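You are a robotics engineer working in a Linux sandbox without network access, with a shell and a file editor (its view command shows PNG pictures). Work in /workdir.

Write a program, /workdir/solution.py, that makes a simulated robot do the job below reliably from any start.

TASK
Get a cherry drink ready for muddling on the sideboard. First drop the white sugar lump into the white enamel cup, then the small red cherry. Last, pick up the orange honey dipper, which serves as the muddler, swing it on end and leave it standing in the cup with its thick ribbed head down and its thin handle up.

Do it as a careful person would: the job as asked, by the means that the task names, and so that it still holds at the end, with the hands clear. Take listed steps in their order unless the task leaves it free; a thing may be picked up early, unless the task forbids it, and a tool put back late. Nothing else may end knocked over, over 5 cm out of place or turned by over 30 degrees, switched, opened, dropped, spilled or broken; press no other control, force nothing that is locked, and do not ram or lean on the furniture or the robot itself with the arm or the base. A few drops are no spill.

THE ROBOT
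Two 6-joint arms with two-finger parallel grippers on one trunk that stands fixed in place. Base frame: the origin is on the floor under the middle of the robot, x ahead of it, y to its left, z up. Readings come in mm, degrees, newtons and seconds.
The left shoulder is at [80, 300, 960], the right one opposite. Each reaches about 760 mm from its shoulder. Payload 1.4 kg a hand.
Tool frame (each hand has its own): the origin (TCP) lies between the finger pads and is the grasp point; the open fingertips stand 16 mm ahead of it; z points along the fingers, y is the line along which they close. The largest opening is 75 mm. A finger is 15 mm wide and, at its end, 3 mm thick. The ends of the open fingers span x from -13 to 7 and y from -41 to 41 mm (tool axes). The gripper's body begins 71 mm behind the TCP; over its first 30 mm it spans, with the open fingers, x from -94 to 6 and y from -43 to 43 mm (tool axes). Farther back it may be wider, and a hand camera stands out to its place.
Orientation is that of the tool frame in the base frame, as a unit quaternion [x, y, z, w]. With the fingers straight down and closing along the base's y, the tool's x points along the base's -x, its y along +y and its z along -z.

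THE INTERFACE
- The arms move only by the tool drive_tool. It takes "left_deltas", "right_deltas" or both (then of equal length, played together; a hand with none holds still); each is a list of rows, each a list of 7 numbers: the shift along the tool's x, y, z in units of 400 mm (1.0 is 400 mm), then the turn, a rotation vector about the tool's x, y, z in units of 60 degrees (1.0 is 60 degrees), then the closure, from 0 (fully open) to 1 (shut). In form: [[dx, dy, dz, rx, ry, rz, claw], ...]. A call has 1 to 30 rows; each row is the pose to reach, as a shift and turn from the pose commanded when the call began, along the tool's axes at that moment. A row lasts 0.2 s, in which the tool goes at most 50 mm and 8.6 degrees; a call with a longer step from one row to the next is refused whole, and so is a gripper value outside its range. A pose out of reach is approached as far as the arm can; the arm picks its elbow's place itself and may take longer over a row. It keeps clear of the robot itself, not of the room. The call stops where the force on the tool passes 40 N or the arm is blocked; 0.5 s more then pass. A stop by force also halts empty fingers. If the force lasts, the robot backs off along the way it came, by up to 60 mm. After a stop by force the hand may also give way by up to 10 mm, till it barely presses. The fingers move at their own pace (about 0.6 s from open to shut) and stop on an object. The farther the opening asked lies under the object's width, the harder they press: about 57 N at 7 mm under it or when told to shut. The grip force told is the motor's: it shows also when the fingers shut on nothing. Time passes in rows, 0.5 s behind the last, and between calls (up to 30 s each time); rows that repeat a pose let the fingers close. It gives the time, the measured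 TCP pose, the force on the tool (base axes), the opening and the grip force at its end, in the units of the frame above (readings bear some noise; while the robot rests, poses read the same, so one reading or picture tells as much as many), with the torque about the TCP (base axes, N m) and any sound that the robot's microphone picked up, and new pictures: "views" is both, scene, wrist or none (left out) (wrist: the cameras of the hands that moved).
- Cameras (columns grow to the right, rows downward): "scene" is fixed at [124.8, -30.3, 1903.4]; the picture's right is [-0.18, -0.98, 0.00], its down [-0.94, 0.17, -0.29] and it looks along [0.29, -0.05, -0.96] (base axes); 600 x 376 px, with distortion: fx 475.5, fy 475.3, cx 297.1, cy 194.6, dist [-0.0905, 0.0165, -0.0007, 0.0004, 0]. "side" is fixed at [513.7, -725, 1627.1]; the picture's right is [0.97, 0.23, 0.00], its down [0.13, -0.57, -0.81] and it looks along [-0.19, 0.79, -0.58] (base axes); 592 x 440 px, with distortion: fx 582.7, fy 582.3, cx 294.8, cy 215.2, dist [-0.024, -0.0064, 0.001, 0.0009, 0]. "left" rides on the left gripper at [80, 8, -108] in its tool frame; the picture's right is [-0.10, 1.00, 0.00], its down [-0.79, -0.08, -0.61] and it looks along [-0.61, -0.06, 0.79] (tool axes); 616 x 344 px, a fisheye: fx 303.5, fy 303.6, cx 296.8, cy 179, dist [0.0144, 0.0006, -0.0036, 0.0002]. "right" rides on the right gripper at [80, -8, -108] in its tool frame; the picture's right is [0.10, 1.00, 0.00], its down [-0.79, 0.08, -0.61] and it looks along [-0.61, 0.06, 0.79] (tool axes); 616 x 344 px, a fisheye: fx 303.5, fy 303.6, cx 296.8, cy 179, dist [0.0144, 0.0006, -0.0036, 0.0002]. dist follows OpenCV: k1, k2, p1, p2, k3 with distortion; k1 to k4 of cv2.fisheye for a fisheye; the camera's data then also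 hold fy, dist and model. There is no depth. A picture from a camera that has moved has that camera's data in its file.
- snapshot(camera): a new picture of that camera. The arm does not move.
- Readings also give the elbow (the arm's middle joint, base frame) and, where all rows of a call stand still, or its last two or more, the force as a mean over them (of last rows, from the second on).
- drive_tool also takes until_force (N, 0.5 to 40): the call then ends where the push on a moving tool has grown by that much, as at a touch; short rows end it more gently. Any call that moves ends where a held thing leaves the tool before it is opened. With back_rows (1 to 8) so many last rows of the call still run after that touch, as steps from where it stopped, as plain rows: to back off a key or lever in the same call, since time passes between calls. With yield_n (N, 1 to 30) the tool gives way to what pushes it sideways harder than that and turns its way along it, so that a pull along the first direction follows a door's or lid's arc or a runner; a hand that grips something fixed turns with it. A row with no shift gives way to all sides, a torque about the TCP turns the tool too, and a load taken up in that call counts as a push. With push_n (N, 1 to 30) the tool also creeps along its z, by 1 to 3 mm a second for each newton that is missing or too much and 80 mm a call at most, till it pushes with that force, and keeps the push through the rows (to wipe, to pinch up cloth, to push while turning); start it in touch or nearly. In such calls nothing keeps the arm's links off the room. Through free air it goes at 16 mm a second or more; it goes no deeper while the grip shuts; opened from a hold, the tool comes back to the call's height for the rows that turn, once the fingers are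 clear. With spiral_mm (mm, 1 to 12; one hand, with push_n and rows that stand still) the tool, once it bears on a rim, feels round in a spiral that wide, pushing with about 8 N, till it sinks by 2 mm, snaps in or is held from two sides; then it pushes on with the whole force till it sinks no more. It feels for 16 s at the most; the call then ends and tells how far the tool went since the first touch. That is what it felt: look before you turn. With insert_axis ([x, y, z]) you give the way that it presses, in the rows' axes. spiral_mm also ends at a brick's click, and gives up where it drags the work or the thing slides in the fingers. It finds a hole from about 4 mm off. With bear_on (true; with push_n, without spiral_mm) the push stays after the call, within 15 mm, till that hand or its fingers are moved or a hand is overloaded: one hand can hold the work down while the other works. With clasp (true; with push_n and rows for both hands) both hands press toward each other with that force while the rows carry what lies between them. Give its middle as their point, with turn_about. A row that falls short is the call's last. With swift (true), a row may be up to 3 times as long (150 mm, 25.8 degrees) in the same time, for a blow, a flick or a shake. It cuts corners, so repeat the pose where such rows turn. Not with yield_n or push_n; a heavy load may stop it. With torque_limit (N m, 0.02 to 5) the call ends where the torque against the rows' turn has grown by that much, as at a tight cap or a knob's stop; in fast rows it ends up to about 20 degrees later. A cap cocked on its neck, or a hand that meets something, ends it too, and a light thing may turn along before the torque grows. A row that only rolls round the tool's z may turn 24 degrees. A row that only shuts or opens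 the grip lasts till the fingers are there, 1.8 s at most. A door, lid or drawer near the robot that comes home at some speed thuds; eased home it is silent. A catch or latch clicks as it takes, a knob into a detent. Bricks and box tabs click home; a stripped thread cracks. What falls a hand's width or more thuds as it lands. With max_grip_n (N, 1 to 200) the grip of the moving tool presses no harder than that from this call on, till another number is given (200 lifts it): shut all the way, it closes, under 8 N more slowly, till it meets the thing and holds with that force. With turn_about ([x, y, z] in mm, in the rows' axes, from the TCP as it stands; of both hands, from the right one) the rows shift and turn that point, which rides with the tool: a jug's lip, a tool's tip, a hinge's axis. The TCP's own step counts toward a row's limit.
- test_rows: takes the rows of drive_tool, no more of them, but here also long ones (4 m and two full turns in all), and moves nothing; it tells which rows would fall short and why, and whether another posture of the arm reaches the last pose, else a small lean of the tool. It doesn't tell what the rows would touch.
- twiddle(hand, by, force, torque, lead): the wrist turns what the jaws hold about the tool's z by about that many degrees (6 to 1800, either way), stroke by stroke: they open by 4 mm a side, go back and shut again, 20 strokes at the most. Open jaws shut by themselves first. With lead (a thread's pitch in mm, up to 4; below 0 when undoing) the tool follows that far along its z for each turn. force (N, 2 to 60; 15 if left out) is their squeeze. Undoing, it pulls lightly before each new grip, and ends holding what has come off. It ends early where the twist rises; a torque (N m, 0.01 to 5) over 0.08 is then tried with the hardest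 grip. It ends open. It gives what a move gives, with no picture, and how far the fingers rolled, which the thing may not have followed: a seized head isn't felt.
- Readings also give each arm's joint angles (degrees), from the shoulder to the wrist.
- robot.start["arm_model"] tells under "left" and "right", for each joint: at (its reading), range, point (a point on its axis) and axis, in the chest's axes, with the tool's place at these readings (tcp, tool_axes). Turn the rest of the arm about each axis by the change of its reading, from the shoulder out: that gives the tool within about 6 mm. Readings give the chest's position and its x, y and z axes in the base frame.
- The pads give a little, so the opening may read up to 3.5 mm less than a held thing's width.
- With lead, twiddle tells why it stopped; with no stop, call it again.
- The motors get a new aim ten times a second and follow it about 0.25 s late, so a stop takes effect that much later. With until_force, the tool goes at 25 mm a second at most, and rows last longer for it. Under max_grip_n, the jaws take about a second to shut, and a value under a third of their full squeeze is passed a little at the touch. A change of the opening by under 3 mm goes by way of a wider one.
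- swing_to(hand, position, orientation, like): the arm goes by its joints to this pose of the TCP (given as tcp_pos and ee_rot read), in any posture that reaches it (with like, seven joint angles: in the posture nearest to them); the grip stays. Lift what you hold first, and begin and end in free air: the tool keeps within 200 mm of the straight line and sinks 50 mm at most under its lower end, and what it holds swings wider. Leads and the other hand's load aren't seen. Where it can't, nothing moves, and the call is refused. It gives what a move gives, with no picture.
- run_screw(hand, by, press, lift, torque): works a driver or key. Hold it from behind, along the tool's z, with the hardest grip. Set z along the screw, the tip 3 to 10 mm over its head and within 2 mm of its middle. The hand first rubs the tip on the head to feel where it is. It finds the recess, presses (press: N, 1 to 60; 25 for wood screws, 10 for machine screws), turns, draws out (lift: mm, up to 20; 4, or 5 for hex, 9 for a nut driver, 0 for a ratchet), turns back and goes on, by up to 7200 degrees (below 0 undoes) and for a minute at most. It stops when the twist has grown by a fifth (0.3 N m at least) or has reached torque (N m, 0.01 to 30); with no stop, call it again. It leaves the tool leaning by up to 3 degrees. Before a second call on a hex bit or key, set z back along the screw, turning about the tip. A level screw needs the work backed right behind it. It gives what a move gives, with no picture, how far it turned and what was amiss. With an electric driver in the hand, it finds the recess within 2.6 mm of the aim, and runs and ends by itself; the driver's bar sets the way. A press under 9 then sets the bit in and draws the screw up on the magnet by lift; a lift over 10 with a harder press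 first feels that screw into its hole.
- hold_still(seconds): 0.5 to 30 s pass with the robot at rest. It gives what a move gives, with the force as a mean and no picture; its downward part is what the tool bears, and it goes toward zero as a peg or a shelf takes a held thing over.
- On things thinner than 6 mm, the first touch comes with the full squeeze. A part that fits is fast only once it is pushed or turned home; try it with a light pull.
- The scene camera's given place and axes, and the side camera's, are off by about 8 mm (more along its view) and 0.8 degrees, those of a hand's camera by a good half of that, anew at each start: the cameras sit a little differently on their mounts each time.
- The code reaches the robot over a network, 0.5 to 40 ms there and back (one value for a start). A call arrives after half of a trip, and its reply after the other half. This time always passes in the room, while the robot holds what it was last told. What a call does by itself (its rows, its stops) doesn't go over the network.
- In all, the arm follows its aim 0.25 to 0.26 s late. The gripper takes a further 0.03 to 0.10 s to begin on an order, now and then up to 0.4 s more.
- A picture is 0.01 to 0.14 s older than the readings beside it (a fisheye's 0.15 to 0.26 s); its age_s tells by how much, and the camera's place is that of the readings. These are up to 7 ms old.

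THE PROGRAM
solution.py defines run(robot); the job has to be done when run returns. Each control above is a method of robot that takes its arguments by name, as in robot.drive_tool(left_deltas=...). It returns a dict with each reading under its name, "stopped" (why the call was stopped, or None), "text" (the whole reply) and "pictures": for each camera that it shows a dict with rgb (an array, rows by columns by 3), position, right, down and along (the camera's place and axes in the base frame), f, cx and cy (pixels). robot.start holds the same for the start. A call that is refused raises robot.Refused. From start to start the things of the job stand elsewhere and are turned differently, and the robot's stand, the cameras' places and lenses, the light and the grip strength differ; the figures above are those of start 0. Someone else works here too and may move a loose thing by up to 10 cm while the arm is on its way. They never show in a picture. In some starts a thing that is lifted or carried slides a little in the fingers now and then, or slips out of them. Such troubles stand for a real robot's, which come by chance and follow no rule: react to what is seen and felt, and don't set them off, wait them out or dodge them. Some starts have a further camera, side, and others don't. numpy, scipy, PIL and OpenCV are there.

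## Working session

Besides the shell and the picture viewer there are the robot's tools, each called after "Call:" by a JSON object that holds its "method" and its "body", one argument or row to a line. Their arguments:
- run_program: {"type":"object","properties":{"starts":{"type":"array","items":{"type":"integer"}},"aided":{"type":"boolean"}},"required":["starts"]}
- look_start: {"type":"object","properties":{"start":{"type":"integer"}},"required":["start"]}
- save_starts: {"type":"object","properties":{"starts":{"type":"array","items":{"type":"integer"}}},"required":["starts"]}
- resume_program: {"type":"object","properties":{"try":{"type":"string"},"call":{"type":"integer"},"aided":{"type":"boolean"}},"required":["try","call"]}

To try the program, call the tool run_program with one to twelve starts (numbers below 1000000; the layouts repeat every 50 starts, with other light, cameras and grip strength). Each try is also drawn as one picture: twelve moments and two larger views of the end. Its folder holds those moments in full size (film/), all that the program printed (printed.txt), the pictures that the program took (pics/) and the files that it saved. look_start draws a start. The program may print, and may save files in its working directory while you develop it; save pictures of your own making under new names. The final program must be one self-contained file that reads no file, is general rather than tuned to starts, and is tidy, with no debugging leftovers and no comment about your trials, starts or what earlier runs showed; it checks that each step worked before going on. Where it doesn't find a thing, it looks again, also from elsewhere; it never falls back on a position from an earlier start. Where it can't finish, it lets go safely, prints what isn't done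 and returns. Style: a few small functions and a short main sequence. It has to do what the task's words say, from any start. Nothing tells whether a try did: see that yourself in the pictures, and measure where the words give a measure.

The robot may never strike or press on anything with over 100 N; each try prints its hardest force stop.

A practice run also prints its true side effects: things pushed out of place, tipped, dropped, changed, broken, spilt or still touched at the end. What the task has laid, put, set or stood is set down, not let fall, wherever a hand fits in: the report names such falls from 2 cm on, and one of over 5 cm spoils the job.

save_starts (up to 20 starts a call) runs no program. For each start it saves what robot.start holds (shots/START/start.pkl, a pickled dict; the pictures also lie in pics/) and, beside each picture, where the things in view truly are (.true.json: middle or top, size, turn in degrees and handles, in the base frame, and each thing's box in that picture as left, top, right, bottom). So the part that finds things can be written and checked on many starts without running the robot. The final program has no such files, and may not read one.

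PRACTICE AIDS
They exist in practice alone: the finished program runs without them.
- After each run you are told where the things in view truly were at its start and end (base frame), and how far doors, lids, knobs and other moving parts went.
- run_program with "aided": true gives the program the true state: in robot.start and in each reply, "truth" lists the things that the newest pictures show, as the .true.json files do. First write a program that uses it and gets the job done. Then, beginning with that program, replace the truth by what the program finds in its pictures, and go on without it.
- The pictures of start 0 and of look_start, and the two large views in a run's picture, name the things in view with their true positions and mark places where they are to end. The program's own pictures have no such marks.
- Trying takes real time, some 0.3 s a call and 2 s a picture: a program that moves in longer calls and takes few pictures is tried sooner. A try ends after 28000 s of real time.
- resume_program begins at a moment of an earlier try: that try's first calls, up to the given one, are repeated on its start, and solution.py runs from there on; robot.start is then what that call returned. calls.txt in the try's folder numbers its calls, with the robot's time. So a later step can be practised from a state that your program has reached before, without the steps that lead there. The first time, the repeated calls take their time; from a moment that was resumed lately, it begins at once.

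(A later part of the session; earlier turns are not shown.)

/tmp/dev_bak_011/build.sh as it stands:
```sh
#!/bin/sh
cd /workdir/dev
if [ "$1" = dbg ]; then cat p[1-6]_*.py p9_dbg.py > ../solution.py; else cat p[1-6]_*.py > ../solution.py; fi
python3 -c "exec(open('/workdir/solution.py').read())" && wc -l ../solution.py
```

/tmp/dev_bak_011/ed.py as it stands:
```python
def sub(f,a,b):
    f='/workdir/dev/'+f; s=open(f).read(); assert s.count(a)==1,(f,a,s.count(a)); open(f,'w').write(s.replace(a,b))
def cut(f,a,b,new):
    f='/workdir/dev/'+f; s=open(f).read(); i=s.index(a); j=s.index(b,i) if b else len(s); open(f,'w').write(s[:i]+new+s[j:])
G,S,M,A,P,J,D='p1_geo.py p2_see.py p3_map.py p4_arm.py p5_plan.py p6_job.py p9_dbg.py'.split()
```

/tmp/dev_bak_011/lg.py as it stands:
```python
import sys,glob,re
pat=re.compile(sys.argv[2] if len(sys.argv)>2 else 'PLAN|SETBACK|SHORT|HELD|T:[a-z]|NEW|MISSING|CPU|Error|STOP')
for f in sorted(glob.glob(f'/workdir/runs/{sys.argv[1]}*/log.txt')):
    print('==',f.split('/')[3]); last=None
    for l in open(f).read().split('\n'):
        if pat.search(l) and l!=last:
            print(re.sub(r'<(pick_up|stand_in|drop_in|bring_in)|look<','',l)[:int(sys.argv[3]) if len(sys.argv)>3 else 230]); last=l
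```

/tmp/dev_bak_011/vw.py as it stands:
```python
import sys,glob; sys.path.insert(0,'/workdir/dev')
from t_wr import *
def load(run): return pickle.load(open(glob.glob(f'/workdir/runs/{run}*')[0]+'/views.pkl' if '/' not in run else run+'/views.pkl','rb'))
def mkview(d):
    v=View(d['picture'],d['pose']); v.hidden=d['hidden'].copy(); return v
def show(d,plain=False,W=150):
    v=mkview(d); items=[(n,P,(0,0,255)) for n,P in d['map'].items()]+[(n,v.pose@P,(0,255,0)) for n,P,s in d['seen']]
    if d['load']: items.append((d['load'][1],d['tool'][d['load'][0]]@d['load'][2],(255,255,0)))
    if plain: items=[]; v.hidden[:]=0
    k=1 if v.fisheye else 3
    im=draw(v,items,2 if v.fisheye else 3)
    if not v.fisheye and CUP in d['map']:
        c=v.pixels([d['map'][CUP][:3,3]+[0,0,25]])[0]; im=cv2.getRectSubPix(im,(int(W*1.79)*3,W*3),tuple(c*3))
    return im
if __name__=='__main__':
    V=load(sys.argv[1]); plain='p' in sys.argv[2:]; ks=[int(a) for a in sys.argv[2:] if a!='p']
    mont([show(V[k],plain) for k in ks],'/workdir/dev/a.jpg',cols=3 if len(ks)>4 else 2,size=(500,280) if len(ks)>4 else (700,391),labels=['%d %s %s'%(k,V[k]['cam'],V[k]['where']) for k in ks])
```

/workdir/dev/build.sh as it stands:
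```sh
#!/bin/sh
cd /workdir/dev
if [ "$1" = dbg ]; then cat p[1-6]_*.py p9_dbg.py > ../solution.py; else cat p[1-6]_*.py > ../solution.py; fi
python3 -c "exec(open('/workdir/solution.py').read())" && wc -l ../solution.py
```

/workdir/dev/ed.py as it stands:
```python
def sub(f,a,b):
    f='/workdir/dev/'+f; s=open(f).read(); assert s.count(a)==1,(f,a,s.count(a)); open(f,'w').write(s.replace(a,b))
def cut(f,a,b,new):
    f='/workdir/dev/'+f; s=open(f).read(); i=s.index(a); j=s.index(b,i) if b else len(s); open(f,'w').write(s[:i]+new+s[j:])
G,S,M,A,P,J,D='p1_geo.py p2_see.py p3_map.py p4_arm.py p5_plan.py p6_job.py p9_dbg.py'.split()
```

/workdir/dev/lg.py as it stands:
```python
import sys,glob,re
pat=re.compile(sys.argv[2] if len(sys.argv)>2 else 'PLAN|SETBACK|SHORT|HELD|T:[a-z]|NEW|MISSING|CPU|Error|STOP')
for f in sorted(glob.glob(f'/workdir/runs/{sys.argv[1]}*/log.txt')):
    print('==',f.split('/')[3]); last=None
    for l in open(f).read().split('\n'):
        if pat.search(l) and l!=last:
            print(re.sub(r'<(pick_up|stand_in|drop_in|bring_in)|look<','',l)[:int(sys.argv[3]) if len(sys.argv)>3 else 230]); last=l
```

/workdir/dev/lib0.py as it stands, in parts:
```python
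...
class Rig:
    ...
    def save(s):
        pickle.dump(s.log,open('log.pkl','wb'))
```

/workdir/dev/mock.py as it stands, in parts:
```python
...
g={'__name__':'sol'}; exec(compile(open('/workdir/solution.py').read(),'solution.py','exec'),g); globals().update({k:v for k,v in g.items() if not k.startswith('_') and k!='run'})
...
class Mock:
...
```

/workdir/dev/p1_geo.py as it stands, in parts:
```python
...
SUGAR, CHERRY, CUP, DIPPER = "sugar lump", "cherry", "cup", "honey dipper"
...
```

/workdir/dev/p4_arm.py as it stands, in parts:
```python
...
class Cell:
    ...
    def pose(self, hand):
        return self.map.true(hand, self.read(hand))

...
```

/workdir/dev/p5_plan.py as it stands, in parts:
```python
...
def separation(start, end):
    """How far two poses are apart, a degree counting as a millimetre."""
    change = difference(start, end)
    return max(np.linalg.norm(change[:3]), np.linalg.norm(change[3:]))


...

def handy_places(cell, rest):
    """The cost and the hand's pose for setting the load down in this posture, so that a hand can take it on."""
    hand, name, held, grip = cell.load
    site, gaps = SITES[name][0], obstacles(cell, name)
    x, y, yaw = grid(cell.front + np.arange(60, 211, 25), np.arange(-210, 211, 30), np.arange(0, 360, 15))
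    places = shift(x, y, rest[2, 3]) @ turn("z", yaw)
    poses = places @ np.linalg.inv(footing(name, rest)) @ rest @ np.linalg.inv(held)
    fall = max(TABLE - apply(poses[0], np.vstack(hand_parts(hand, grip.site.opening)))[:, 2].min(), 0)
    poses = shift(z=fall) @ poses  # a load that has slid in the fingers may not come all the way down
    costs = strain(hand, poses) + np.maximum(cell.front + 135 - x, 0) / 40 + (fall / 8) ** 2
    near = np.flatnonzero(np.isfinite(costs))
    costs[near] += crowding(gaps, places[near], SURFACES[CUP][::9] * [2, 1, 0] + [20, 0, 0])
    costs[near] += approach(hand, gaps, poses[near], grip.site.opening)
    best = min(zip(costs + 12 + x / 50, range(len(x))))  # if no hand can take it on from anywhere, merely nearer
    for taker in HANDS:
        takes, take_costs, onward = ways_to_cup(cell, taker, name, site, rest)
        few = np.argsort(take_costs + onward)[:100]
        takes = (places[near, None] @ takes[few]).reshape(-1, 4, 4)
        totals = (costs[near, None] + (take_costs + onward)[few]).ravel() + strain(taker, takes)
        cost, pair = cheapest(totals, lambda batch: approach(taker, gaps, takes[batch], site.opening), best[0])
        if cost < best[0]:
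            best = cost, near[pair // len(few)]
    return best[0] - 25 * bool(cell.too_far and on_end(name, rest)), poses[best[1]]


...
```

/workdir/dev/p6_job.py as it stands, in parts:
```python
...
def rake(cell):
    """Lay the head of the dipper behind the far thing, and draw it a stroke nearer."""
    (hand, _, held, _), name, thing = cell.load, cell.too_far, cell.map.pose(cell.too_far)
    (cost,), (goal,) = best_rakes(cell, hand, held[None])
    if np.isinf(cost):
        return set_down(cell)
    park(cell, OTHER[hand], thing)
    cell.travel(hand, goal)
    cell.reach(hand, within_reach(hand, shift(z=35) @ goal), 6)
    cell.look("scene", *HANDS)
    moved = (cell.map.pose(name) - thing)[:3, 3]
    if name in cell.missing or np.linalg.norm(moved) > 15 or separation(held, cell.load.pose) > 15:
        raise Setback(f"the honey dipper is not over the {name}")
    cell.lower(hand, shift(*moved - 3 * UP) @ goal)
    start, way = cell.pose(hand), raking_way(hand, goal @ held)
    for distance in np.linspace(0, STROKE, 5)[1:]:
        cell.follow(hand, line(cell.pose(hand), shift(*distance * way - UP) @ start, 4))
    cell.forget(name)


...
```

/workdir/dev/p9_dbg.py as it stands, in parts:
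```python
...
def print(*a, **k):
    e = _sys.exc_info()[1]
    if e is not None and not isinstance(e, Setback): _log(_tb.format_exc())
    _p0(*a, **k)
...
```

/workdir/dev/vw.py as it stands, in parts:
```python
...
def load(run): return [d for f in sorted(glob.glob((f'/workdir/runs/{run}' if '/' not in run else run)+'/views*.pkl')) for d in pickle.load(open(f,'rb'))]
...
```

Call:
{"method": "run_program", "body": {
  "starts": [91,141,191,241],
  "aided": true
}}

```text
start 91: the program ran to its end; ended at 490 s after 484 calls; force stops 0; side effects: none; picture: runs/037_start91/film.png
truly, at the start (base frame, mm): sugar lump middle [697.0, 198.0, 896.0], turned 67.0 degrees; enamel cup middle [539.0, -72.0, 925.0], turned -76.0 degrees; cherry middle [804.0, 71.0, 900.0], turned -78.0 degrees; honey dipper middle [571.0, -186.0, 906.0], turned -39.0 degrees; boiled potato middle [586.0, -390.0, 913.0], turned 72.0 degrees; boiled potato dish middle [646.0, -390.0, 902.0], turned -90.0 degrees; boiled potato middle [646.0, -390.0, 913.0], turned 99.0 degrees; right sideboard drawer middle [638.0, -370.0, 774.0], slid to 0.0 (shut 0.0, open 256.0); left sideboard drawer middle [638.0, 170.0, 774.0], slid to 0.0 (shut 0.0, open 256.0); boiled potato middle [706.0, -390.0, 913.0], turned 81.0 degrees; ricer saucer middle [663.0, -540.0, 910.0], turned -90.0 degrees; potato ricer middle [679.0, -540.0, 983.0], turned -90.0 degrees
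truly, at the end (base frame, mm): sugar lump middle [550.0, -79.0, 900.0], turned 40.0 degrees; enamel cup middle [539.0, -72.0, 925.0], turned -76.0 degrees; cherry middle [553.0, -87.0, 916.0], turned -78.0 degrees; honey dipper middle [523.0, -62.0, 965.0], turned 152.0 degrees; boiled potato middle [586.0, -390.0, 913.0], turned 72.0 degrees; boiled potato middle [646.0, -390.0, 913.0], turned 99.0 degrees; boiled potato dish middle [646.0, -390.0, 902.0], turned -90.0 degrees
truly, parts that move: right sideboard drawer slides from 0 (shut) to 256 (open) mm: 0 at the start, 0 to 0 on the way, 0 at the end; left sideboard drawer slides from 0 (shut) to 256 (open) mm: 0 at the start, 0 to 0 on the way, 0 at the end; nutmeg drawer slides from 0 (shut) to 98 (open) mm: 0 at the start, 0 to 0 on the way, 0 at the end; bay leaf drawer slides from 0 (shut) to 98 (open) mm: 0 at the start, 0 to 0 on the way, 0 at the end; cinnamon drawer slides from 0 (shut) to 98 (open) mm: 0 at the start, 0 to 0 on the way, 0 at the end; potato ricer lever turns from 0 (shut) to 98 (open) degrees: 98 at the start, 98 to 98 on the way, 98 at the end; star anise drawer slides from 0 (shut) to 98 (open) mm: 0 at the start, 0 to 0 on the way, 0 at the end; vanilla drawer slides from 0 (shut) to 98 (open) mm: 0 at the start, 0 to 0 on the way, 0 at the end
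Trying again: the honey dipper is not over the cherry.
Trying again: the honey dipper is not over the cherry.

start 141: the program ran to its end; ended at 666 s after 640 calls; force stops 0; side effects: none; picture: runs/037_start141/film.png
truly, at the start (base frame, mm): sugar lump middle [697.0, 198.0, 896.0], turned 67.0 degrees; enamel cup middle [539.0, -72.0, 925.0], turned -76.0 degrees; cherry middle [804.0, 71.0, 900.0], turned -78.0 degrees; honey dipper middle [571.0, -186.0, 906.0], turned -39.0 degrees; boiled potato middle [586.0, -390.0, 913.0], turned 72.0 degrees; boiled potato dish middle [646.0, -390.0, 902.0], turned -90.0 degrees; boiled potato middle [646.0, -390.0, 913.0], turned 99.0 degrees; right sideboard drawer middle [638.0, -370.0, 774.0], slid to 0.0 (shut 0.0, open 256.0); left sideboard drawer middle [638.0, 170.0, 774.0], slid to 0.0 (shut 0.0, open 256.0); boiled potato middle [706.0, -390.0, 913.0], turned 81.0 degrees; ricer saucer middle [663.0, -540.0, 910.0], turned -90.0 degrees; potato ricer middle [679.0, -540.0, 983.0], turned -90.0 degrees
truly, at the end (base frame, mm): sugar lump middle [540.0, -73.0, 900.0], turned 51.0 degrees; enamel cup middle [539.0, -72.0, 925.0], turned -76.0 degrees; cherry middle [689.0, 139.0, 900.0], turned -113.0 degrees; honey dipper middle [645.0, 142.0, 940.0], turned 9.0 degrees; boiled potato middle [586.0, -390.0, 913.0], turned 72.0 degrees; boiled potato middle [646.0, -390.0, 913.0], turned 99.0 degrees; boiled potato dish middle [646.0, -390.0, 902.0], turned -90.0 degrees
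truly, parts that move: right sideboard drawer slides from 0 (shut) to 256 (open) mm: 0 at the start, 0 to 0 on the way, 0 at the end; left sideboard drawer slides from 0 (shut) to 256 (open) mm: 0 at the start, 0 to 0 on the way, 0 at the end; nutmeg drawer slides from 0 (shut) to 98 (open) mm: 0 at the start, 0 to 0 on the way, 0 at the end; bay leaf drawer slides from 0 (shut) to 98 (open) mm: 0 at the start, 0 to 0 on the way, 0 at the end; cinnamon drawer slides from 0 (shut) to 98 (open) mm: 0 at the start, 0 to 0 on the way, 0 at the end; potato ricer lever turns from 0 (shut) to 98 (open) degrees: 98 at the start, 98 to 98 on the way, 98 at the end; star anise drawer slides from 0 (shut) to 98 (open) mm: 0 at the start, 0 to 0 on the way, 0 at the end; vanilla drawer slides from 0 (shut) to 98 (open) mm: 0 at the start, 0 to 0 on the way, 0 at the end
Trying again: the honey dipper is not where it was.
Trying again: the way to the honey dipper is no longer clear.
Trying again: the way to the honey dipper is no longer clear.
Trying again: the cherry is not where it was.
Trying again: the cherry is not where it was.
Trying again: the cherry is not where it was.
Trying again: the cherry is not where it was.
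Trying again: the cherry is not where it was.
Trying again: the cherry is not where it was.
Trying again: the cherry is not where it was.
Trying again: the cherry is not where it was.
Trying again: the cherry is not where it was.
Trying again: the cherry is not where it was.
Trying again: the cherry is not where it was.
Trying again: the cherry is not where it was.
Trying again: the cherry is not where it was.
Trying again: the cherry is not where it was.
Trying again: the cherry is not where it was.
Trying again: the cherry is not where it was.
Trying again: the cherry is not where it was.
Trying again: the cherry is not where it was.
Not done: the cherry is not in the cup.

start 191: the program ran to its end; ended at 655 s after 647 calls; force stops 0; side effects: none; picture: runs/037_start191/film.png
truly, at the start (base frame, mm): sugar lump middle [697.0, 198.0, 896.0], turned 67.0 degrees; enamel cup middle [539.0, -72.0, 925.0], turned -76.0 degrees; cherry middle [804.0, 71.0, 900.0], turned -78.0 degrees; honey dipper middle [571.0, -186.0, 906.0], turned -39.0 degrees; boiled potato middle [586.0, -390.0, 913.0], turned 72.0 degrees; boiled potato dish middle [646.0, -390.0, 902.0], turned -90.0 degrees; boiled potato middle [646.0, -390.0, 913.0], turned 99.0 degrees; right sideboard drawer middle [638.0, -370.0, 774.0], slid to 0.0 (shut 0.0, open 256.0); left sideboard drawer middle [638.0, 170.0, 774.0], slid to 0.0 (shut 0.0, open 256.0); boiled potato middle [706.0, -390.0, 913.0], turned 81.0 degrees; ricer saucer middle [663.0, -540.0, 910.0], turned -90.0 degrees; potato ricer middle [679.0, -540.0, 983.0], turned -90.0 degrees
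truly, at the end (base frame, mm): sugar lump middle [542.0, -74.0, 900.0], turned 52.0 degrees; enamel cup middle [539.0, -72.0, 925.0], turned -76.0 degrees; cherry middle [804.0, 71.0, 900.0], turned -78.0 degrees; honey dipper middle [664.0, 137.0, 940.0], turned 24.0 degrees; boiled potato middle [586.0, -390.0, 913.0], turned 72.0 degrees; boiled potato middle [646.0, -390.0, 913.0], turned 99.0 degrees; boiled potato dish middle [646.0, -390.0, 902.0], turned -90.0 degrees
truly, parts that move: right sideboard drawer slides from 0 (shut) to 256 (open) mm: 0 at the start, 0 to 0 on the way, 0 at the end; left sideboard drawer slides from 0 (shut) to 256 (open) mm: 0 at the start, 0 to 0 on the way, 0 at the end; nutmeg drawer slides from 0 (shut) to 98 (open) mm: 0 at the start, 0 to 0 on the way, 0 at the end; bay leaf drawer slides from 0 (shut) to 98 (open) mm: 0 at the start, 0 to 0 on the way, 0 at the end; potato ricer lever turns from 0 (shut) to 98 (open) degrees: 98 at the start, 98 to 98 on the way, 98 at the end; star anise drawer slides from 0 (shut) to 98 (open) mm: 0 at the start, 0 to 0 on the way, 0 at the end; vanilla drawer slides from 0 (shut) to 98 (open) mm: 0 at the start, 0 to 0 on the way, 0 at the end; cinnamon drawer slides from 0 (shut) to 98 (open) mm: 0 at the start, 0 to 0 on the way, 0 at the end
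Trying again: the honey dipper is not over the cherry.
Trying again: the honey dipper is not over the cherry.
Trying again: the honey dipper is not over the cherry.
Trying again: the honey dipper is not over the cherry.
Trying again: the honey dipper is not over the cherry.
Trying again: the honey dipper is not over the cherry.
Trying again: the honey dipper is not over the cherry.
Trying again: the honey dipper is not over the cherry.
Trying again: the honey dipper is not over the cherry.
Trying again: the honey dipper is not over the cherry.
Trying again: the honey dipper is not over the cherry.
Trying again: the honey dipper is not over the cherry.
Trying again: the honey dipper is not over the cherry.
Trying again: the honey dipper is not over the cherry.
Trying again: the honey dipper is not over the cherry.
Trying again: the honey dipper is not over the cherry.
Trying again: the honey dipper is not over the cherry.
Trying again: the honey dipper is not over the cherry.
Not done: the cherry is not in the cup.

start 241: the program ran to its end; ended at 473 s after 452 calls; force stops 0; side effects: none; picture: runs/037_start241/film.png
truly, at the start (base frame, mm): sugar lump middle [697.0, 198.0, 896.0], turned 67.0 degrees; enamel cup middle [539.0, -72.0, 925.0], turned -76.0 degrees; cherry middle [804.0, 71.0, 900.0], turned -78.0 degrees; honey dipper middle [571.0, -186.0, 906.0], turned -39.0 degrees; boiled potato middle [586.0, -390.0, 913.0], turned 72.0 degrees; boiled potato dish middle [646.0, -390.0, 902.0], turned -90.0 degrees; boiled potato middle [646.0, -390.0, 913.0], turned 99.0 degrees; right sideboard drawer middle [638.0, -370.0, 774.0], slid to 0.0 (shut 0.0, open 256.0); left sideboard drawer middle [638.0, 170.0, 774.0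], slid to 0.0 (shut 0.0, open 256.0); boiled potato middle [706.0, -390.0, 913.0], turned 81.0 degrees; ricer saucer middle [663.0, -540.0, 910.0], turned -90.0 degrees; potato ricer middle [679.0, -540.0, 983.0], turned -90.0 degrees
truly, at the end (base frame, mm): sugar lump middle [550.0, -78.0, 900.0], turned 18.0 degrees; enamel cup middle [540.0, -71.0, 925.0], turned -76.0 degrees; cherry middle [529.0, -85.0, 904.0], turned 90.0 degrees; honey dipper middle [546.0, -58.0, 955.0], turned 108.0 degrees; boiled potato middle [586.0, -390.0, 913.0], turned 72.0 degrees; boiled potato middle [646.0, -390.0, 913.0], turned 99.0 degrees; boiled potato dish middle [646.0, -390.0, 902.0], turned -90.0 degrees
truly, parts that move: right sideboard drawer slides from 0 (shut) to 256 (open) mm: 0 at the start, 0 to 0 on the way, 0 at the end; left sideboard drawer slides from 0 (shut) to 256 (open) mm: 0 at the start, 0 to 0 on the way, 0 at the end; nutmeg drawer slides from 0 (shut) to 98 (open) mm: 0 at the start, 0 to 0 on the way, 0 at the end; bay leaf drawer slides from 0 (shut) to 98 (open) mm: 0 at the start, 0 to 0 on the way, 0 at the end; potato ricer lever turns from 0 (shut) to 98 (open) degrees: 98 at the start, 98 to 98 on the way, 98 at the end; star anise drawer slides from 0 (shut) to 98 (open) mm: 0 at the start, 0 to 0 on the way, 0 at the end; vanilla drawer slides from 0 (shut) to 98 (open) mm: 0 at the start, 0 to 0 on the way, 0 at the end; cinnamon drawer slides from 0 (shut) to 98 (open) mm: 0 at the start, 0 to 0 on the way, 0 at the end
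Trying again: the sugar lump is not where it was.
```

```bash
cd /workdir; python3 dev/lg.py 037_start191 'HELD|PLAN|SETBACK|MISSING|che e' 260 | tail -42 | head -26; echo; python3 dev/lg.py 037_start141 'HELD|PLAN|SETBACK|MISSING|che e|T:[a-z]' 200 | awk '/rake/{f=1} f' | head -50
```

```text
#408 view106 left look_at<search T:hon(544 266 1040 60 987) | Lcup e1.2 s0.97 | Lche e2.3 s1.00
#420 view109 right rake<draw_nearer T: | HELD was ang 24.0 grip(-12 0 -1) foot(290 129 945) | HELD fit ang 19.0 grip(-7 0 1) foot(289 138 943) side(-0.9 -0.5) | Scup e0.1 s1.00 | Rcup e0.8 s1.00
   MISSING {'cherry'}
SETBACK the honey dipper is not over the cherry
#431 view112 right search<draw_nearer T: | HELD was ang 19.0 grip(-7 0 1) foot(7 341 1003) | HELD fit ang 22.0 grip(-10 0 1) foot(12 337 1002) side(-0.9 -0.5) | Scup e0.2 s1.00 | Sche e0.6 s0.65 | Lcup e0.7 s1.00 | Rcup e0.6 s1.00
#442 view115 right rake<draw_nearer T:hon(795 37 962 89 930) | HELD was ang 22.0 grip(-10 0 1) foot(291 130 949) | HELD fit ang 19.0 grip(-6 0 3) foot(291 136 948) side(-0.9 -0.5) | Scup e0.1 s1.00 | Rcup e1.0 s1.00
   MISSING {'cherry'}
SETBACK the honey dipper is not over the cherry
#454 view118 right search<draw_nearer T: | HELD was ang 19.0 grip(-6 0 3) foot(10 339 1005) | HELD fit ang 22.0 grip(-10 0 1) foot(14 336 1006) side(-0.9 -0.5) | Scup e0.2 s1.00 | Sche e0.7 s0.55 | Lcup e0.1 s0.99 | Rcup e0.5 s1.00
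#464 view121 right rake<draw_nearer T:hon(794 39 959 89 928) | HELD was ang 22.0 grip(-10 0 1) foot(290 132 947) | HELD fit ang 18.0 grip(-6 0 1) foot(288 140 946) side(-0.9 -0.5) | Scup e0.1 s1.00 | Rcup e1.0 s0.99
   MISSING {'cherry'}
SETBACK the honey dipper is not over the cherry
#476 view124 right search<draw_nearer T: | HELD was ang 18.0 grip(-6 0 1) foot(9 342 1003) | HELD fit ang 24.0 grip(-9 0 0) foot(17 337 1001) side(-0.9 -0.5) | Scup e0.2 s1.00 | Sche e0.4 s0.65 | Lcup e0.1 s0.97 | Rcup e0.7 s0.99
#488 view127 right rake<draw_nearer T: | HELD was ang 24.0 grip(-9 0 0) foot(289 130 942) | HELD fit ang 22.0 grip(-5 0 0) foot(289 136 940) side(-0.9 -0.5) | Scup e0.1 s1.00 | Rcup e0.7 s0.99
   MISSING {'cherry'}
SETBACK the honey dipper is not over the cherry
#500 view130 right search<draw_nearer T:hon(567 253 1048 62 994) | HELD was ang 22.0 grip(-5 0 0) foot(8 341 1001) | HELD fit ang 22.0 grip(-8 0 -1) foot(9 339 1004) side(-0.9 -0.5) | Scup e0.0 s1.00 | Sche e1.2 s0.50 | Lcup e0.1 s1.00 | Rcup e1.3 s0.97
#511 view133 right rake<draw_nearer T: | HELD was ang 22.0 grip(-8 0 -1) foot(292 128 945) | HELD fit ang 20.0 grip(-5 0 -2) foot(290 134 944) side(-0.9 -0.5) | Scup e0.2 s1.00 | Rcup e0.8 s1.00
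   MISSING {'cherry'}
SETBACK the honey dipper is not over the cherry
#523 view136 right search<draw_nearer T: | HELD was ang 20.0 grip(-5 0 -2) foot(6 340 1000) | HELD fit ang 26.0 grip(-9 0 -4) foot(15 335 1000) side(-0.9 -0.5) | Scup e0.1 s1.00 | Sche e0.6 s0.80 | Lcup e0.3 s0.97 | Rcup e0.6 s1.00
#534 view139 right rake<draw_nearer T: | HELD was ang 26.0 grip(-9 0 -4) foot(291 127 945) | HELD fit ang 22.0 grip(-5 0 -3) foot(290 135 943) side(-0.9 -0.5) | Scup e0.0 s1.00 | Rcup e1.0 s0.96
   MISSING {'cherry'}
SETBACK the honey dipper is not over the cherry
#546 view142 right search<draw_nearer T: | HELD was ang 22.0 grip(-5 0 -3) foot(9 341 1001) | HELD fit ang 26.0 grip(-7 0 -3) foot(16 338 1000) side(-0.9 -0.5) | Scup e0.2 s1.00 | Sche e0.7 s0.65 | Lcup e0.3 s0.97 | Rcup e0.9 s0.99
#557 view145 right rake<draw_nearer T: | HELD was ang 26.0 grip(-7 0 -3) foot(289 129 948) | HELD fit ang 24.0 grip(-4 0 -4) foot(288 134 947) side(-0.9 -0.5) | Scup e0.0 s1.00 | Rcup e0.5 s0.99

#252 view67 scene rake<draw_nearer T:hon(794 22 957 131 919)
#256 view69 right rake<draw_nearer T: | HELD was ang 26.0 grip(-2 -0 -2) foot(294 124 944) | HELD fit ang 25.0 grip(-4 -0 -2) foot(293 124 944) side(-0.9 0.5) | Scup e0.3 s1.00 | Sche e1.3 s0.75 | Rcu
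#268 view70 scene search<draw_nearer T:che(774 112 900 19 885) hon(580 249 1047 79 993)
#272 view72 right search<draw_nearer T: | HELD was ang 25.0 grip(-4 -0 -2) foot(20 340 1001) | HELD fit ang 18.0 grip(-4 -0 -1) foot(12 344 1006) side(-0.9 0.5) | Scup e0.4 s1.00 | Sche e-1.0 s0.80 NE
#276 view73 left look_at<is_found T:hon(641 210 1048 84 995) | Lche e0.6 s0.83
#283 view74 scene rake<draw_nearer T:hon(790 62 962 133 919)
#287 view76 right rake<draw_nearer T:hon(790 62 963 133 920) | HELD was ang 18.0 grip(-4 -0 -1) foot(270 179 940) | HELD fit ang 17.0 grip(-4 -0 -0) foot(269 180 940) side(-0.9 0.5) | Scup e0.5 s1.00 
#298 view77 scene search<draw_nearer T:che(737 127 900 19 885) hon(578 251 1047 78 993)
#302 view79 right search<draw_nearer T: | HELD was ang 17.0 grip(-4 -0 -0) foot(8 345 1005) | HELD fit ang 27.0 grip(-17 -0 -3) foot(26 333 1008) side(-0.9 0.5) | Scup e0.5 s1.00 | Lcup e0.6 s0.96 | R
#306 view80 left look_at<is_found T:hon(638 224 1036 81 982) | Lche e13.6 s0.74
#310 view81 scene rake<draw_nearer T:hon(768 143 957 51 917)
#314 view83 right rake<draw_nearer T: | HELD was ang 27.0 grip(-17 -0 -3) foot(228 184 943) | HELD fit ang 22.0 grip(-10 -0 3) foot(222 177 940) side(-0.9 0.5) | Scup e0.6 s1.00 | Rcup e0.6 s1.00
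#326 view84 scene search<draw_nearer T:che(689 139 900 25 884) hon(581 252 1049 78 995)
#330 view86 right search<draw_nearer T: | HELD was ang 22.0 grip(-10 -0 3) foot(23 336 1005) | HELD fit ang 27.0 grip(-18 -0 -3) foot(30 331 1011) side(-0.9 0.5) | Scup e0.5 s1.00 | Sche e-1.0 s0.60 N
#336 view87 scene carry_to_place<set_down T:hon(586 179 1021 90 970)
#338 view88 left carry_to_place<set_down T:hon(586 179 1020 90 970)
#340 view89 right carry_to_place<set_down T: | HELD was ang 27.0 grip(-18 -0 -3) foot(47 246 982) | HELD fit ang 23.0 grip(-9 -0 2) foot(42 249 972) side(-0.9 0.5) | Scup e0.5 s1.00 | Sche e2.6 s0.50 
PLAN cherry left direct 0 22 cost 10.3 tilt 52 bank 8 (-18 55 39 36 -19 -5)
#353 view90 scene take_hold T:hon(645 142 940 90 890)
   MISSING {'honey dipper'}
SETBACK the cherry is not where it was
#366 view95 right search T: side(-0.9 0.5) | Scup e0.5 s1.00 | Shon e11.0 s0.96 | Sche e3.8 s1.00 | Lhon e9.6 s0.79 | Lcup e3.2 s1.00 | Rcup e1.2 s1.00 | Rhon e4.6 s0.93 | Rche e2.4 s0.77
PLAN cherry left direct 0 22 cost 10.5 tilt 48 bank 0 (-16 57 34 42 -12 -11)
SETBACK the cherry is not where it was
#383 view101 right search T: side(-0.9 0.5) | Scup e0.5 s1.00 | Shon e1.2 s0.96 | Lhon e4.0 s0.82 | Lcup e0.9 s1.00 | Rcup e0.6 s0.99 | Rhon e1.4 s0.86 | Rche e0.3 s0.92
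PLAN cherry left direct 0 22 cost 13.8 tilt 48 bank 0 (-16 57 34 43 -12 -11)
SETBACK the cherry is not where it was
#399 view107 right search T: side(-0.9 0.5) | Scup e0.4 s1.00 | Shon e0.6 s0.92 | Lhon e11.5 s0.77 | Lcup e1.7 s0.99 | Rcup e0.6 s1.00 | Rhon e0.8 s0.91 | Rche e0.1 s0.92
PLAN cherry left direct 0 22 cost 16.9 tilt 48 bank 0 (-16 57 34 42 -12 -11)
SETBACK the cherry is not where it was
#416 view113 right search T: side(-0.9 0.5) | Scup e0.4 s1.00 | Shon e0.5 s0.96 | Sche e2.5 s1.09 | Lhon e2.0 s0.79 | Lcup e1.0 s1.00 | Rcup e0.4 s1.00 | Rhon e0.6 s0.95 | Rche e0.8 s0.93
PLAN cherry left direct 0 22 cost 20.2 tilt 48 bank 0 (-16 56 34 42 -12 -11)
SETBACK the cherry is not where it was
#433 view119 right search T: side(-0.9 0.5) | Scup e0.4 s1.00 | Shon e0.4 s0.96 | Lhon e0.6 s0.87 | Lcup e1.0 s1.00 | Rcup e0.3 s1.00 | Rhon e2.7 s0.86 | Rche e0.8 s0.93
PLAN cherry left direct 0 22 cost 23.2 tilt 48 bank 0 (-16 56 35 42 -12 -11)
SETBACK the cherry is not where it was
#449 view125 right search T: side(-0.9 0.5) | Scup e0.3 s1.00 | Shon e0.2 s0.92 | Lhon e9.4 s0.79 | Lcup e1.2 s1.00 | Rcup e0.4 s1.00 | Rhon e0.7 s0.93 | Rche e0.9 s0.93
PLAN cherry left direct 0 22 cost 26.3 tilt 48 bank 0 (-16 56 34 42 -12 -11)
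SETBACK the cherry is not where it was
#465 view131 right search T: side(-0.9 0.5) | Scup e0.2 s1.00 | Shon e0.3 s0.96 | Lhon e5.2 s0.81 | Lcup e0.4 s1.00 | Rcup e0.4 s1.00 | Rhon e1.1 s1.00 | Rche e1.2 s0.93
PLAN cherry left direct 0 22 cost 29.3 tilt 48 bank 0 (-16 56 35 42 -12 -11)
SETBACK the cherry is not where it was
#481 view137 right search T: side(-0.9 0.5) | Scup e0.2 s1.00 | Shon e0.3 s0.92 | Lhon e4.4 s0.73 | Lcup e2.6 s1.00 | Rcup e0.2 s1.00 | Rhon e0.6 s0.84 | Rche e1.1 s0.93
PLAN cherry left direct 0 22 cost 32.4 tilt 48 bank 0 (-16 56 35 42 -12 -11)
SETBACK the cherry is not where it was
#497 view143 right search T: side(-0.9 0.5) | Scup e0.1 s1.00 | Shon e0.0 s0.92 | Sche e2.2 s1.00 | Lhon e3.9 s0.70 | Lcup e2.6 s1.00 | Rcup e0.2 s1.00 | Rhon e1.5 s1.00 | Rche e1.2 s0.92
PLAN cherry left direct 0 22 cost 35.4 tilt 48 bank 0 (-16 56 35 42 -12 -11)
SETBACK the cherry is not where it was
#513 view149 right search T: side(-0.9 0.5) | Scup e0.1 s1.00 | Shon e0.2 s0.96 | Lhon e4.4 s0.73 | Lcup e1.7 s1.00 | Rcup e0.3 s1.00 | Rhon e0.3 s0.91 | Rche e1.3 s0.85
PLAN cherry left direct 0 22 cost 38.4 tilt 48 bank 0 (-16 56 35 42 -12 -11)
```

```bash
cd /workdir && cat dev/vw.py | head -20; python3 dev/vw.py 037_start141 96 97 98 >/dev/null; cp dev/a.jpg dev/b.jpg; python3 dev/vw.py 037_start191 113 114 115 > /dev/null; python3 -c "
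from PIL import Image
a=Image.open('dev/b.jpg');b=Image.open('dev/a.jpg');c=Image.new('RGB',(max(a.width,b.width),a.height+b.height));c.paste(a,(0,0));c.paste(b,(0,a.height));c.save('dev/c.jpg');print(c.size)"
```

```text
import sys,glob; sys.path.insert(0,'/workdir/dev')
from t_wr import *
def load(run): return [d for f in sorted(glob.glob((f'/workdir/runs/{run}' if '/' not in run else run)+'/views*.pkl')) for d in pickle.load(open(f,'rb'))]
def mkview(d):
    v=View(d['picture'],d['pose']); v.hidden=d['hidden'].copy(); return v
def show(d,plain=False,W=150):
    v=mkview(d); items=[(n,P,(0,0,255)) for n,P in d['map'].items()]+[(n,v.pose@P,(0,255,0)) for n,P,s in d['seen']]
    if d['load']: items.append((d['load'][1],d['tool'][d['load'][0]]@d['load'][2],(255,255,0)))
    if plain: items=[]; v.hidden[:]=0
    k=1 if v.fisheye else 3
    im=draw(v,items,2 if v.fisheye else 3)
    if not v.fisheye and CUP in d['map']:
        c=v.pixels([d['map'][CUP][:3,3]+[0,0,25]])[0]; im=cv2.getRectSubPix(im,(int(W*1.79)*3,W*3),tuple(c*3))
    return im
if __name__=='__main__':
    V=load(sys.argv[1]); plain='p' in sys.argv[2:]; ks=[int(a) for a in sys.argv[2:] if a!='p']
    mont([show(V[k],plain) for k in ks],'/workdir/dev/a.jpg',cols=3 if len(ks)>4 else 2,size=(500,280) if len(ks)>4 else (700,391),labels=['%d %s %s'%(k,V[k]['cam'],V[k]['where']) for k in ks])
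(1400, 1564)
```

View /workdir/dev/c.jpg

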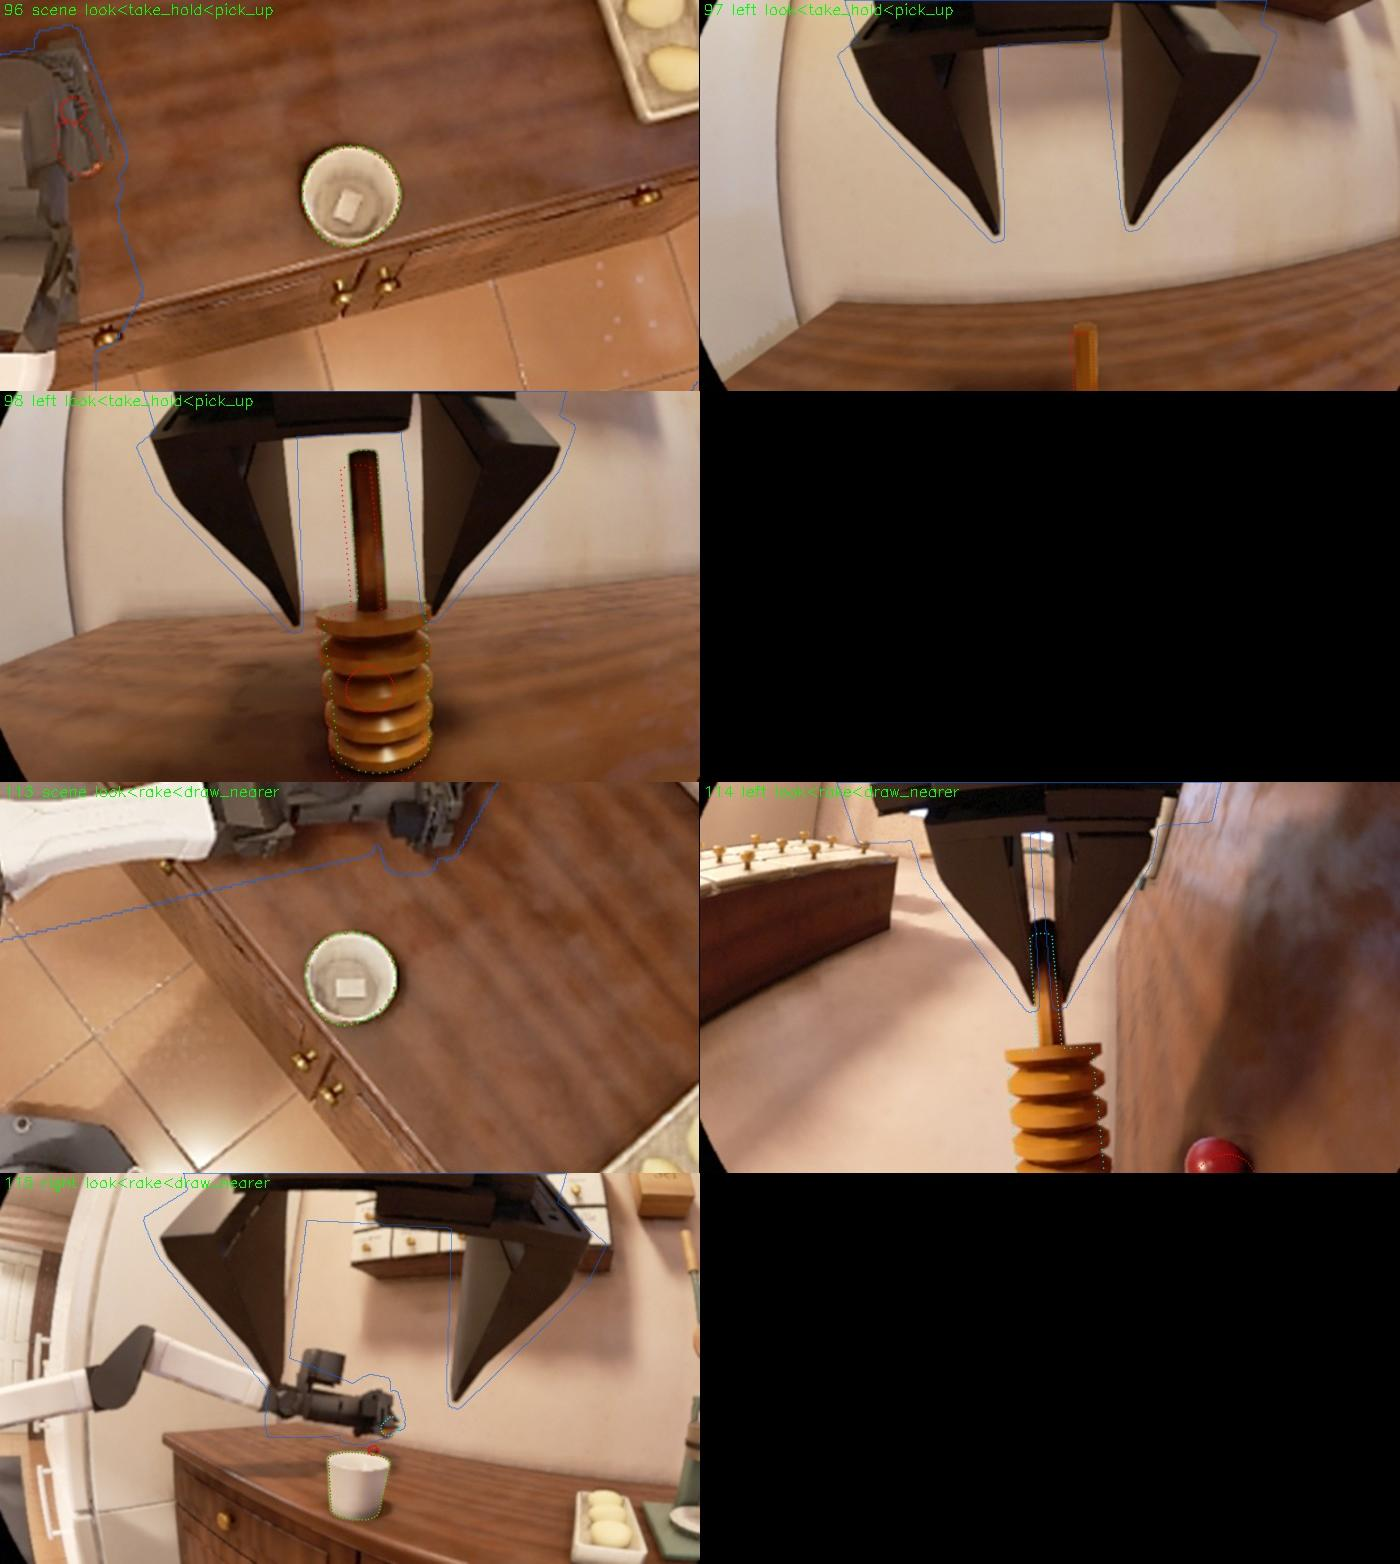

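```bash
cd /workdir && python3 - <<'E'
import sys; sys.path.insert(0,'/workdir/dev')
from ed import *
sub(J,'''    if name in cell.missing or np.linalg.norm(moved) > 15 or separation(held, cell.load.pose) > 15:
''','''    if np.linalg.norm(moved) > 15 or separation(held, cell.load.pose) > 15:
''')
sub(P,'''def handy_places(cell, rest):
''','''def hindrance(cell, places):
    """How much the dipper, set down at these places, would be in the way to the things that go in before it."""
    lanes = [cell.map.pose(name)[:2, 3] - [60, 0] for name in (SUGAR, CHERRY) if name in cell.map.resting]
    return sum(np.maximum(140 - np.linalg.norm(places[:, :2, 3] - lane, axis=1), 0) / 5 for lane in lanes)


def handy_places(cell, rest):
''')
sub(P,'''    near = np.flatnonzero(np.isfinite(costs))
''','''    costs += hindrance(cell, places) * (name == DIPPER)
    near = np.flatnonzero(np.isfinite(costs))
''')
E
sh dev/build.sh dbg; cat > dev/t_rake3.py <<'E'
import sys,time,os; sys.path.insert(0,'/workdir/dev')
from mock import *
for step in [(45,10),(38,-23),(55,-30),(60,-45)]:
    m=Mock(41)
    os.makedirs('/workdir/runs/m41',exist_ok=True); os.chdir('/workdir/runs/m41')
    r0=g.setdefault('_r0',g['rake']); n=[0]
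    def rk(cell):
        o=r0(cell); n[0]+=1; m.P[CHERRY][:2,3]-=step; return o
    g['rake']=rk
    c0=g.setdefault('_c0',g['carry_to_place'])
    def cp(cell):
        o=c0(cell); print('  place',cell.load.hand,cell.load.name,o[1][:3,3].round(),'cherry',cell.map.pose(CHERRY)[:2,3].round()); return o
    g['carry_to_place']=cp
    g['run'](m); print(m.inside,m.notes,n)
E
timeout 560 python3 dev/t_rake3.py 2>&1 | tail -40 | cut -c1-200
```

```text
1550 ../solution.py
  place right honey dipper [ 558. -180.  906.] cherry [805.  71.]
  place right honey dipper [658. -60. 916.] cherry [805.  72.]
  place left honey dipper [658. 210. 916.] cherry [759.  61.]
  place left honey dipper [708. 210. 916.] cherry [715.  51.]
  place left honey dipper [683. 150. 916.] cherry [624.  31.]
['sugar lump', 'cherry', 'honey dipper'] ['sug in r10 z955', 'set z903 t0', 'set z915 t90', 'HIT che', 'set z913 t90', 'set z912 t88', 'che in r11 z965', 'HIT cup', 'hon in r15 z895 t0'] [4]
  place right honey dipper [ 558. -180.  906.] cherry [805.  71.]
  place right honey dipper [658. -60. 916.] cherry [805.  72.]
  place left honey dipper [658. -30. 916.] cherry [690. 140.]
['sugar lump', 'cherry', 'honey dipper'] ['sug in r10 z955', 'set z903 t0', 'set z915 t90', 'HIT che', 'set z912 t88', 'che in r12 z965', 'HIT cup', 'hon in r15 z896 t1'] [3]
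  place right honey dipper [ 558. -180.  906.] cherry [805.  71.]
  place right honey dipper [658. -60. 916.] cherry [805.  72.]
  place left honey dipper [633. -30. 916.] cherry [695. 132.]
['sugar lump', 'cherry', 'honey dipper'] ['sug in r10 z955', 'set z903 t0', 'set z915 t90', 'HIT che', 'set z912 t89', 'che in r12 z965', 'HIT cup', 'hon in r14 z895 t1'] [2]
  place right honey dipper [ 558. -180.  906.] cherry [805.  71.]
  place right honey dipper [658. -60. 916.] cherry [805.  72.]
  place left honey dipper [658.   0. 916.] cherry [685. 161.]
['sugar lump', 'cherry', 'honey dipper'] ['sug in r10 z955', 'set z903 t0', 'set z915 t90', 'HIT che', 'set z912 t89', 'che in r11 z965', 'hon in r15 z895 t1'] [2]
```

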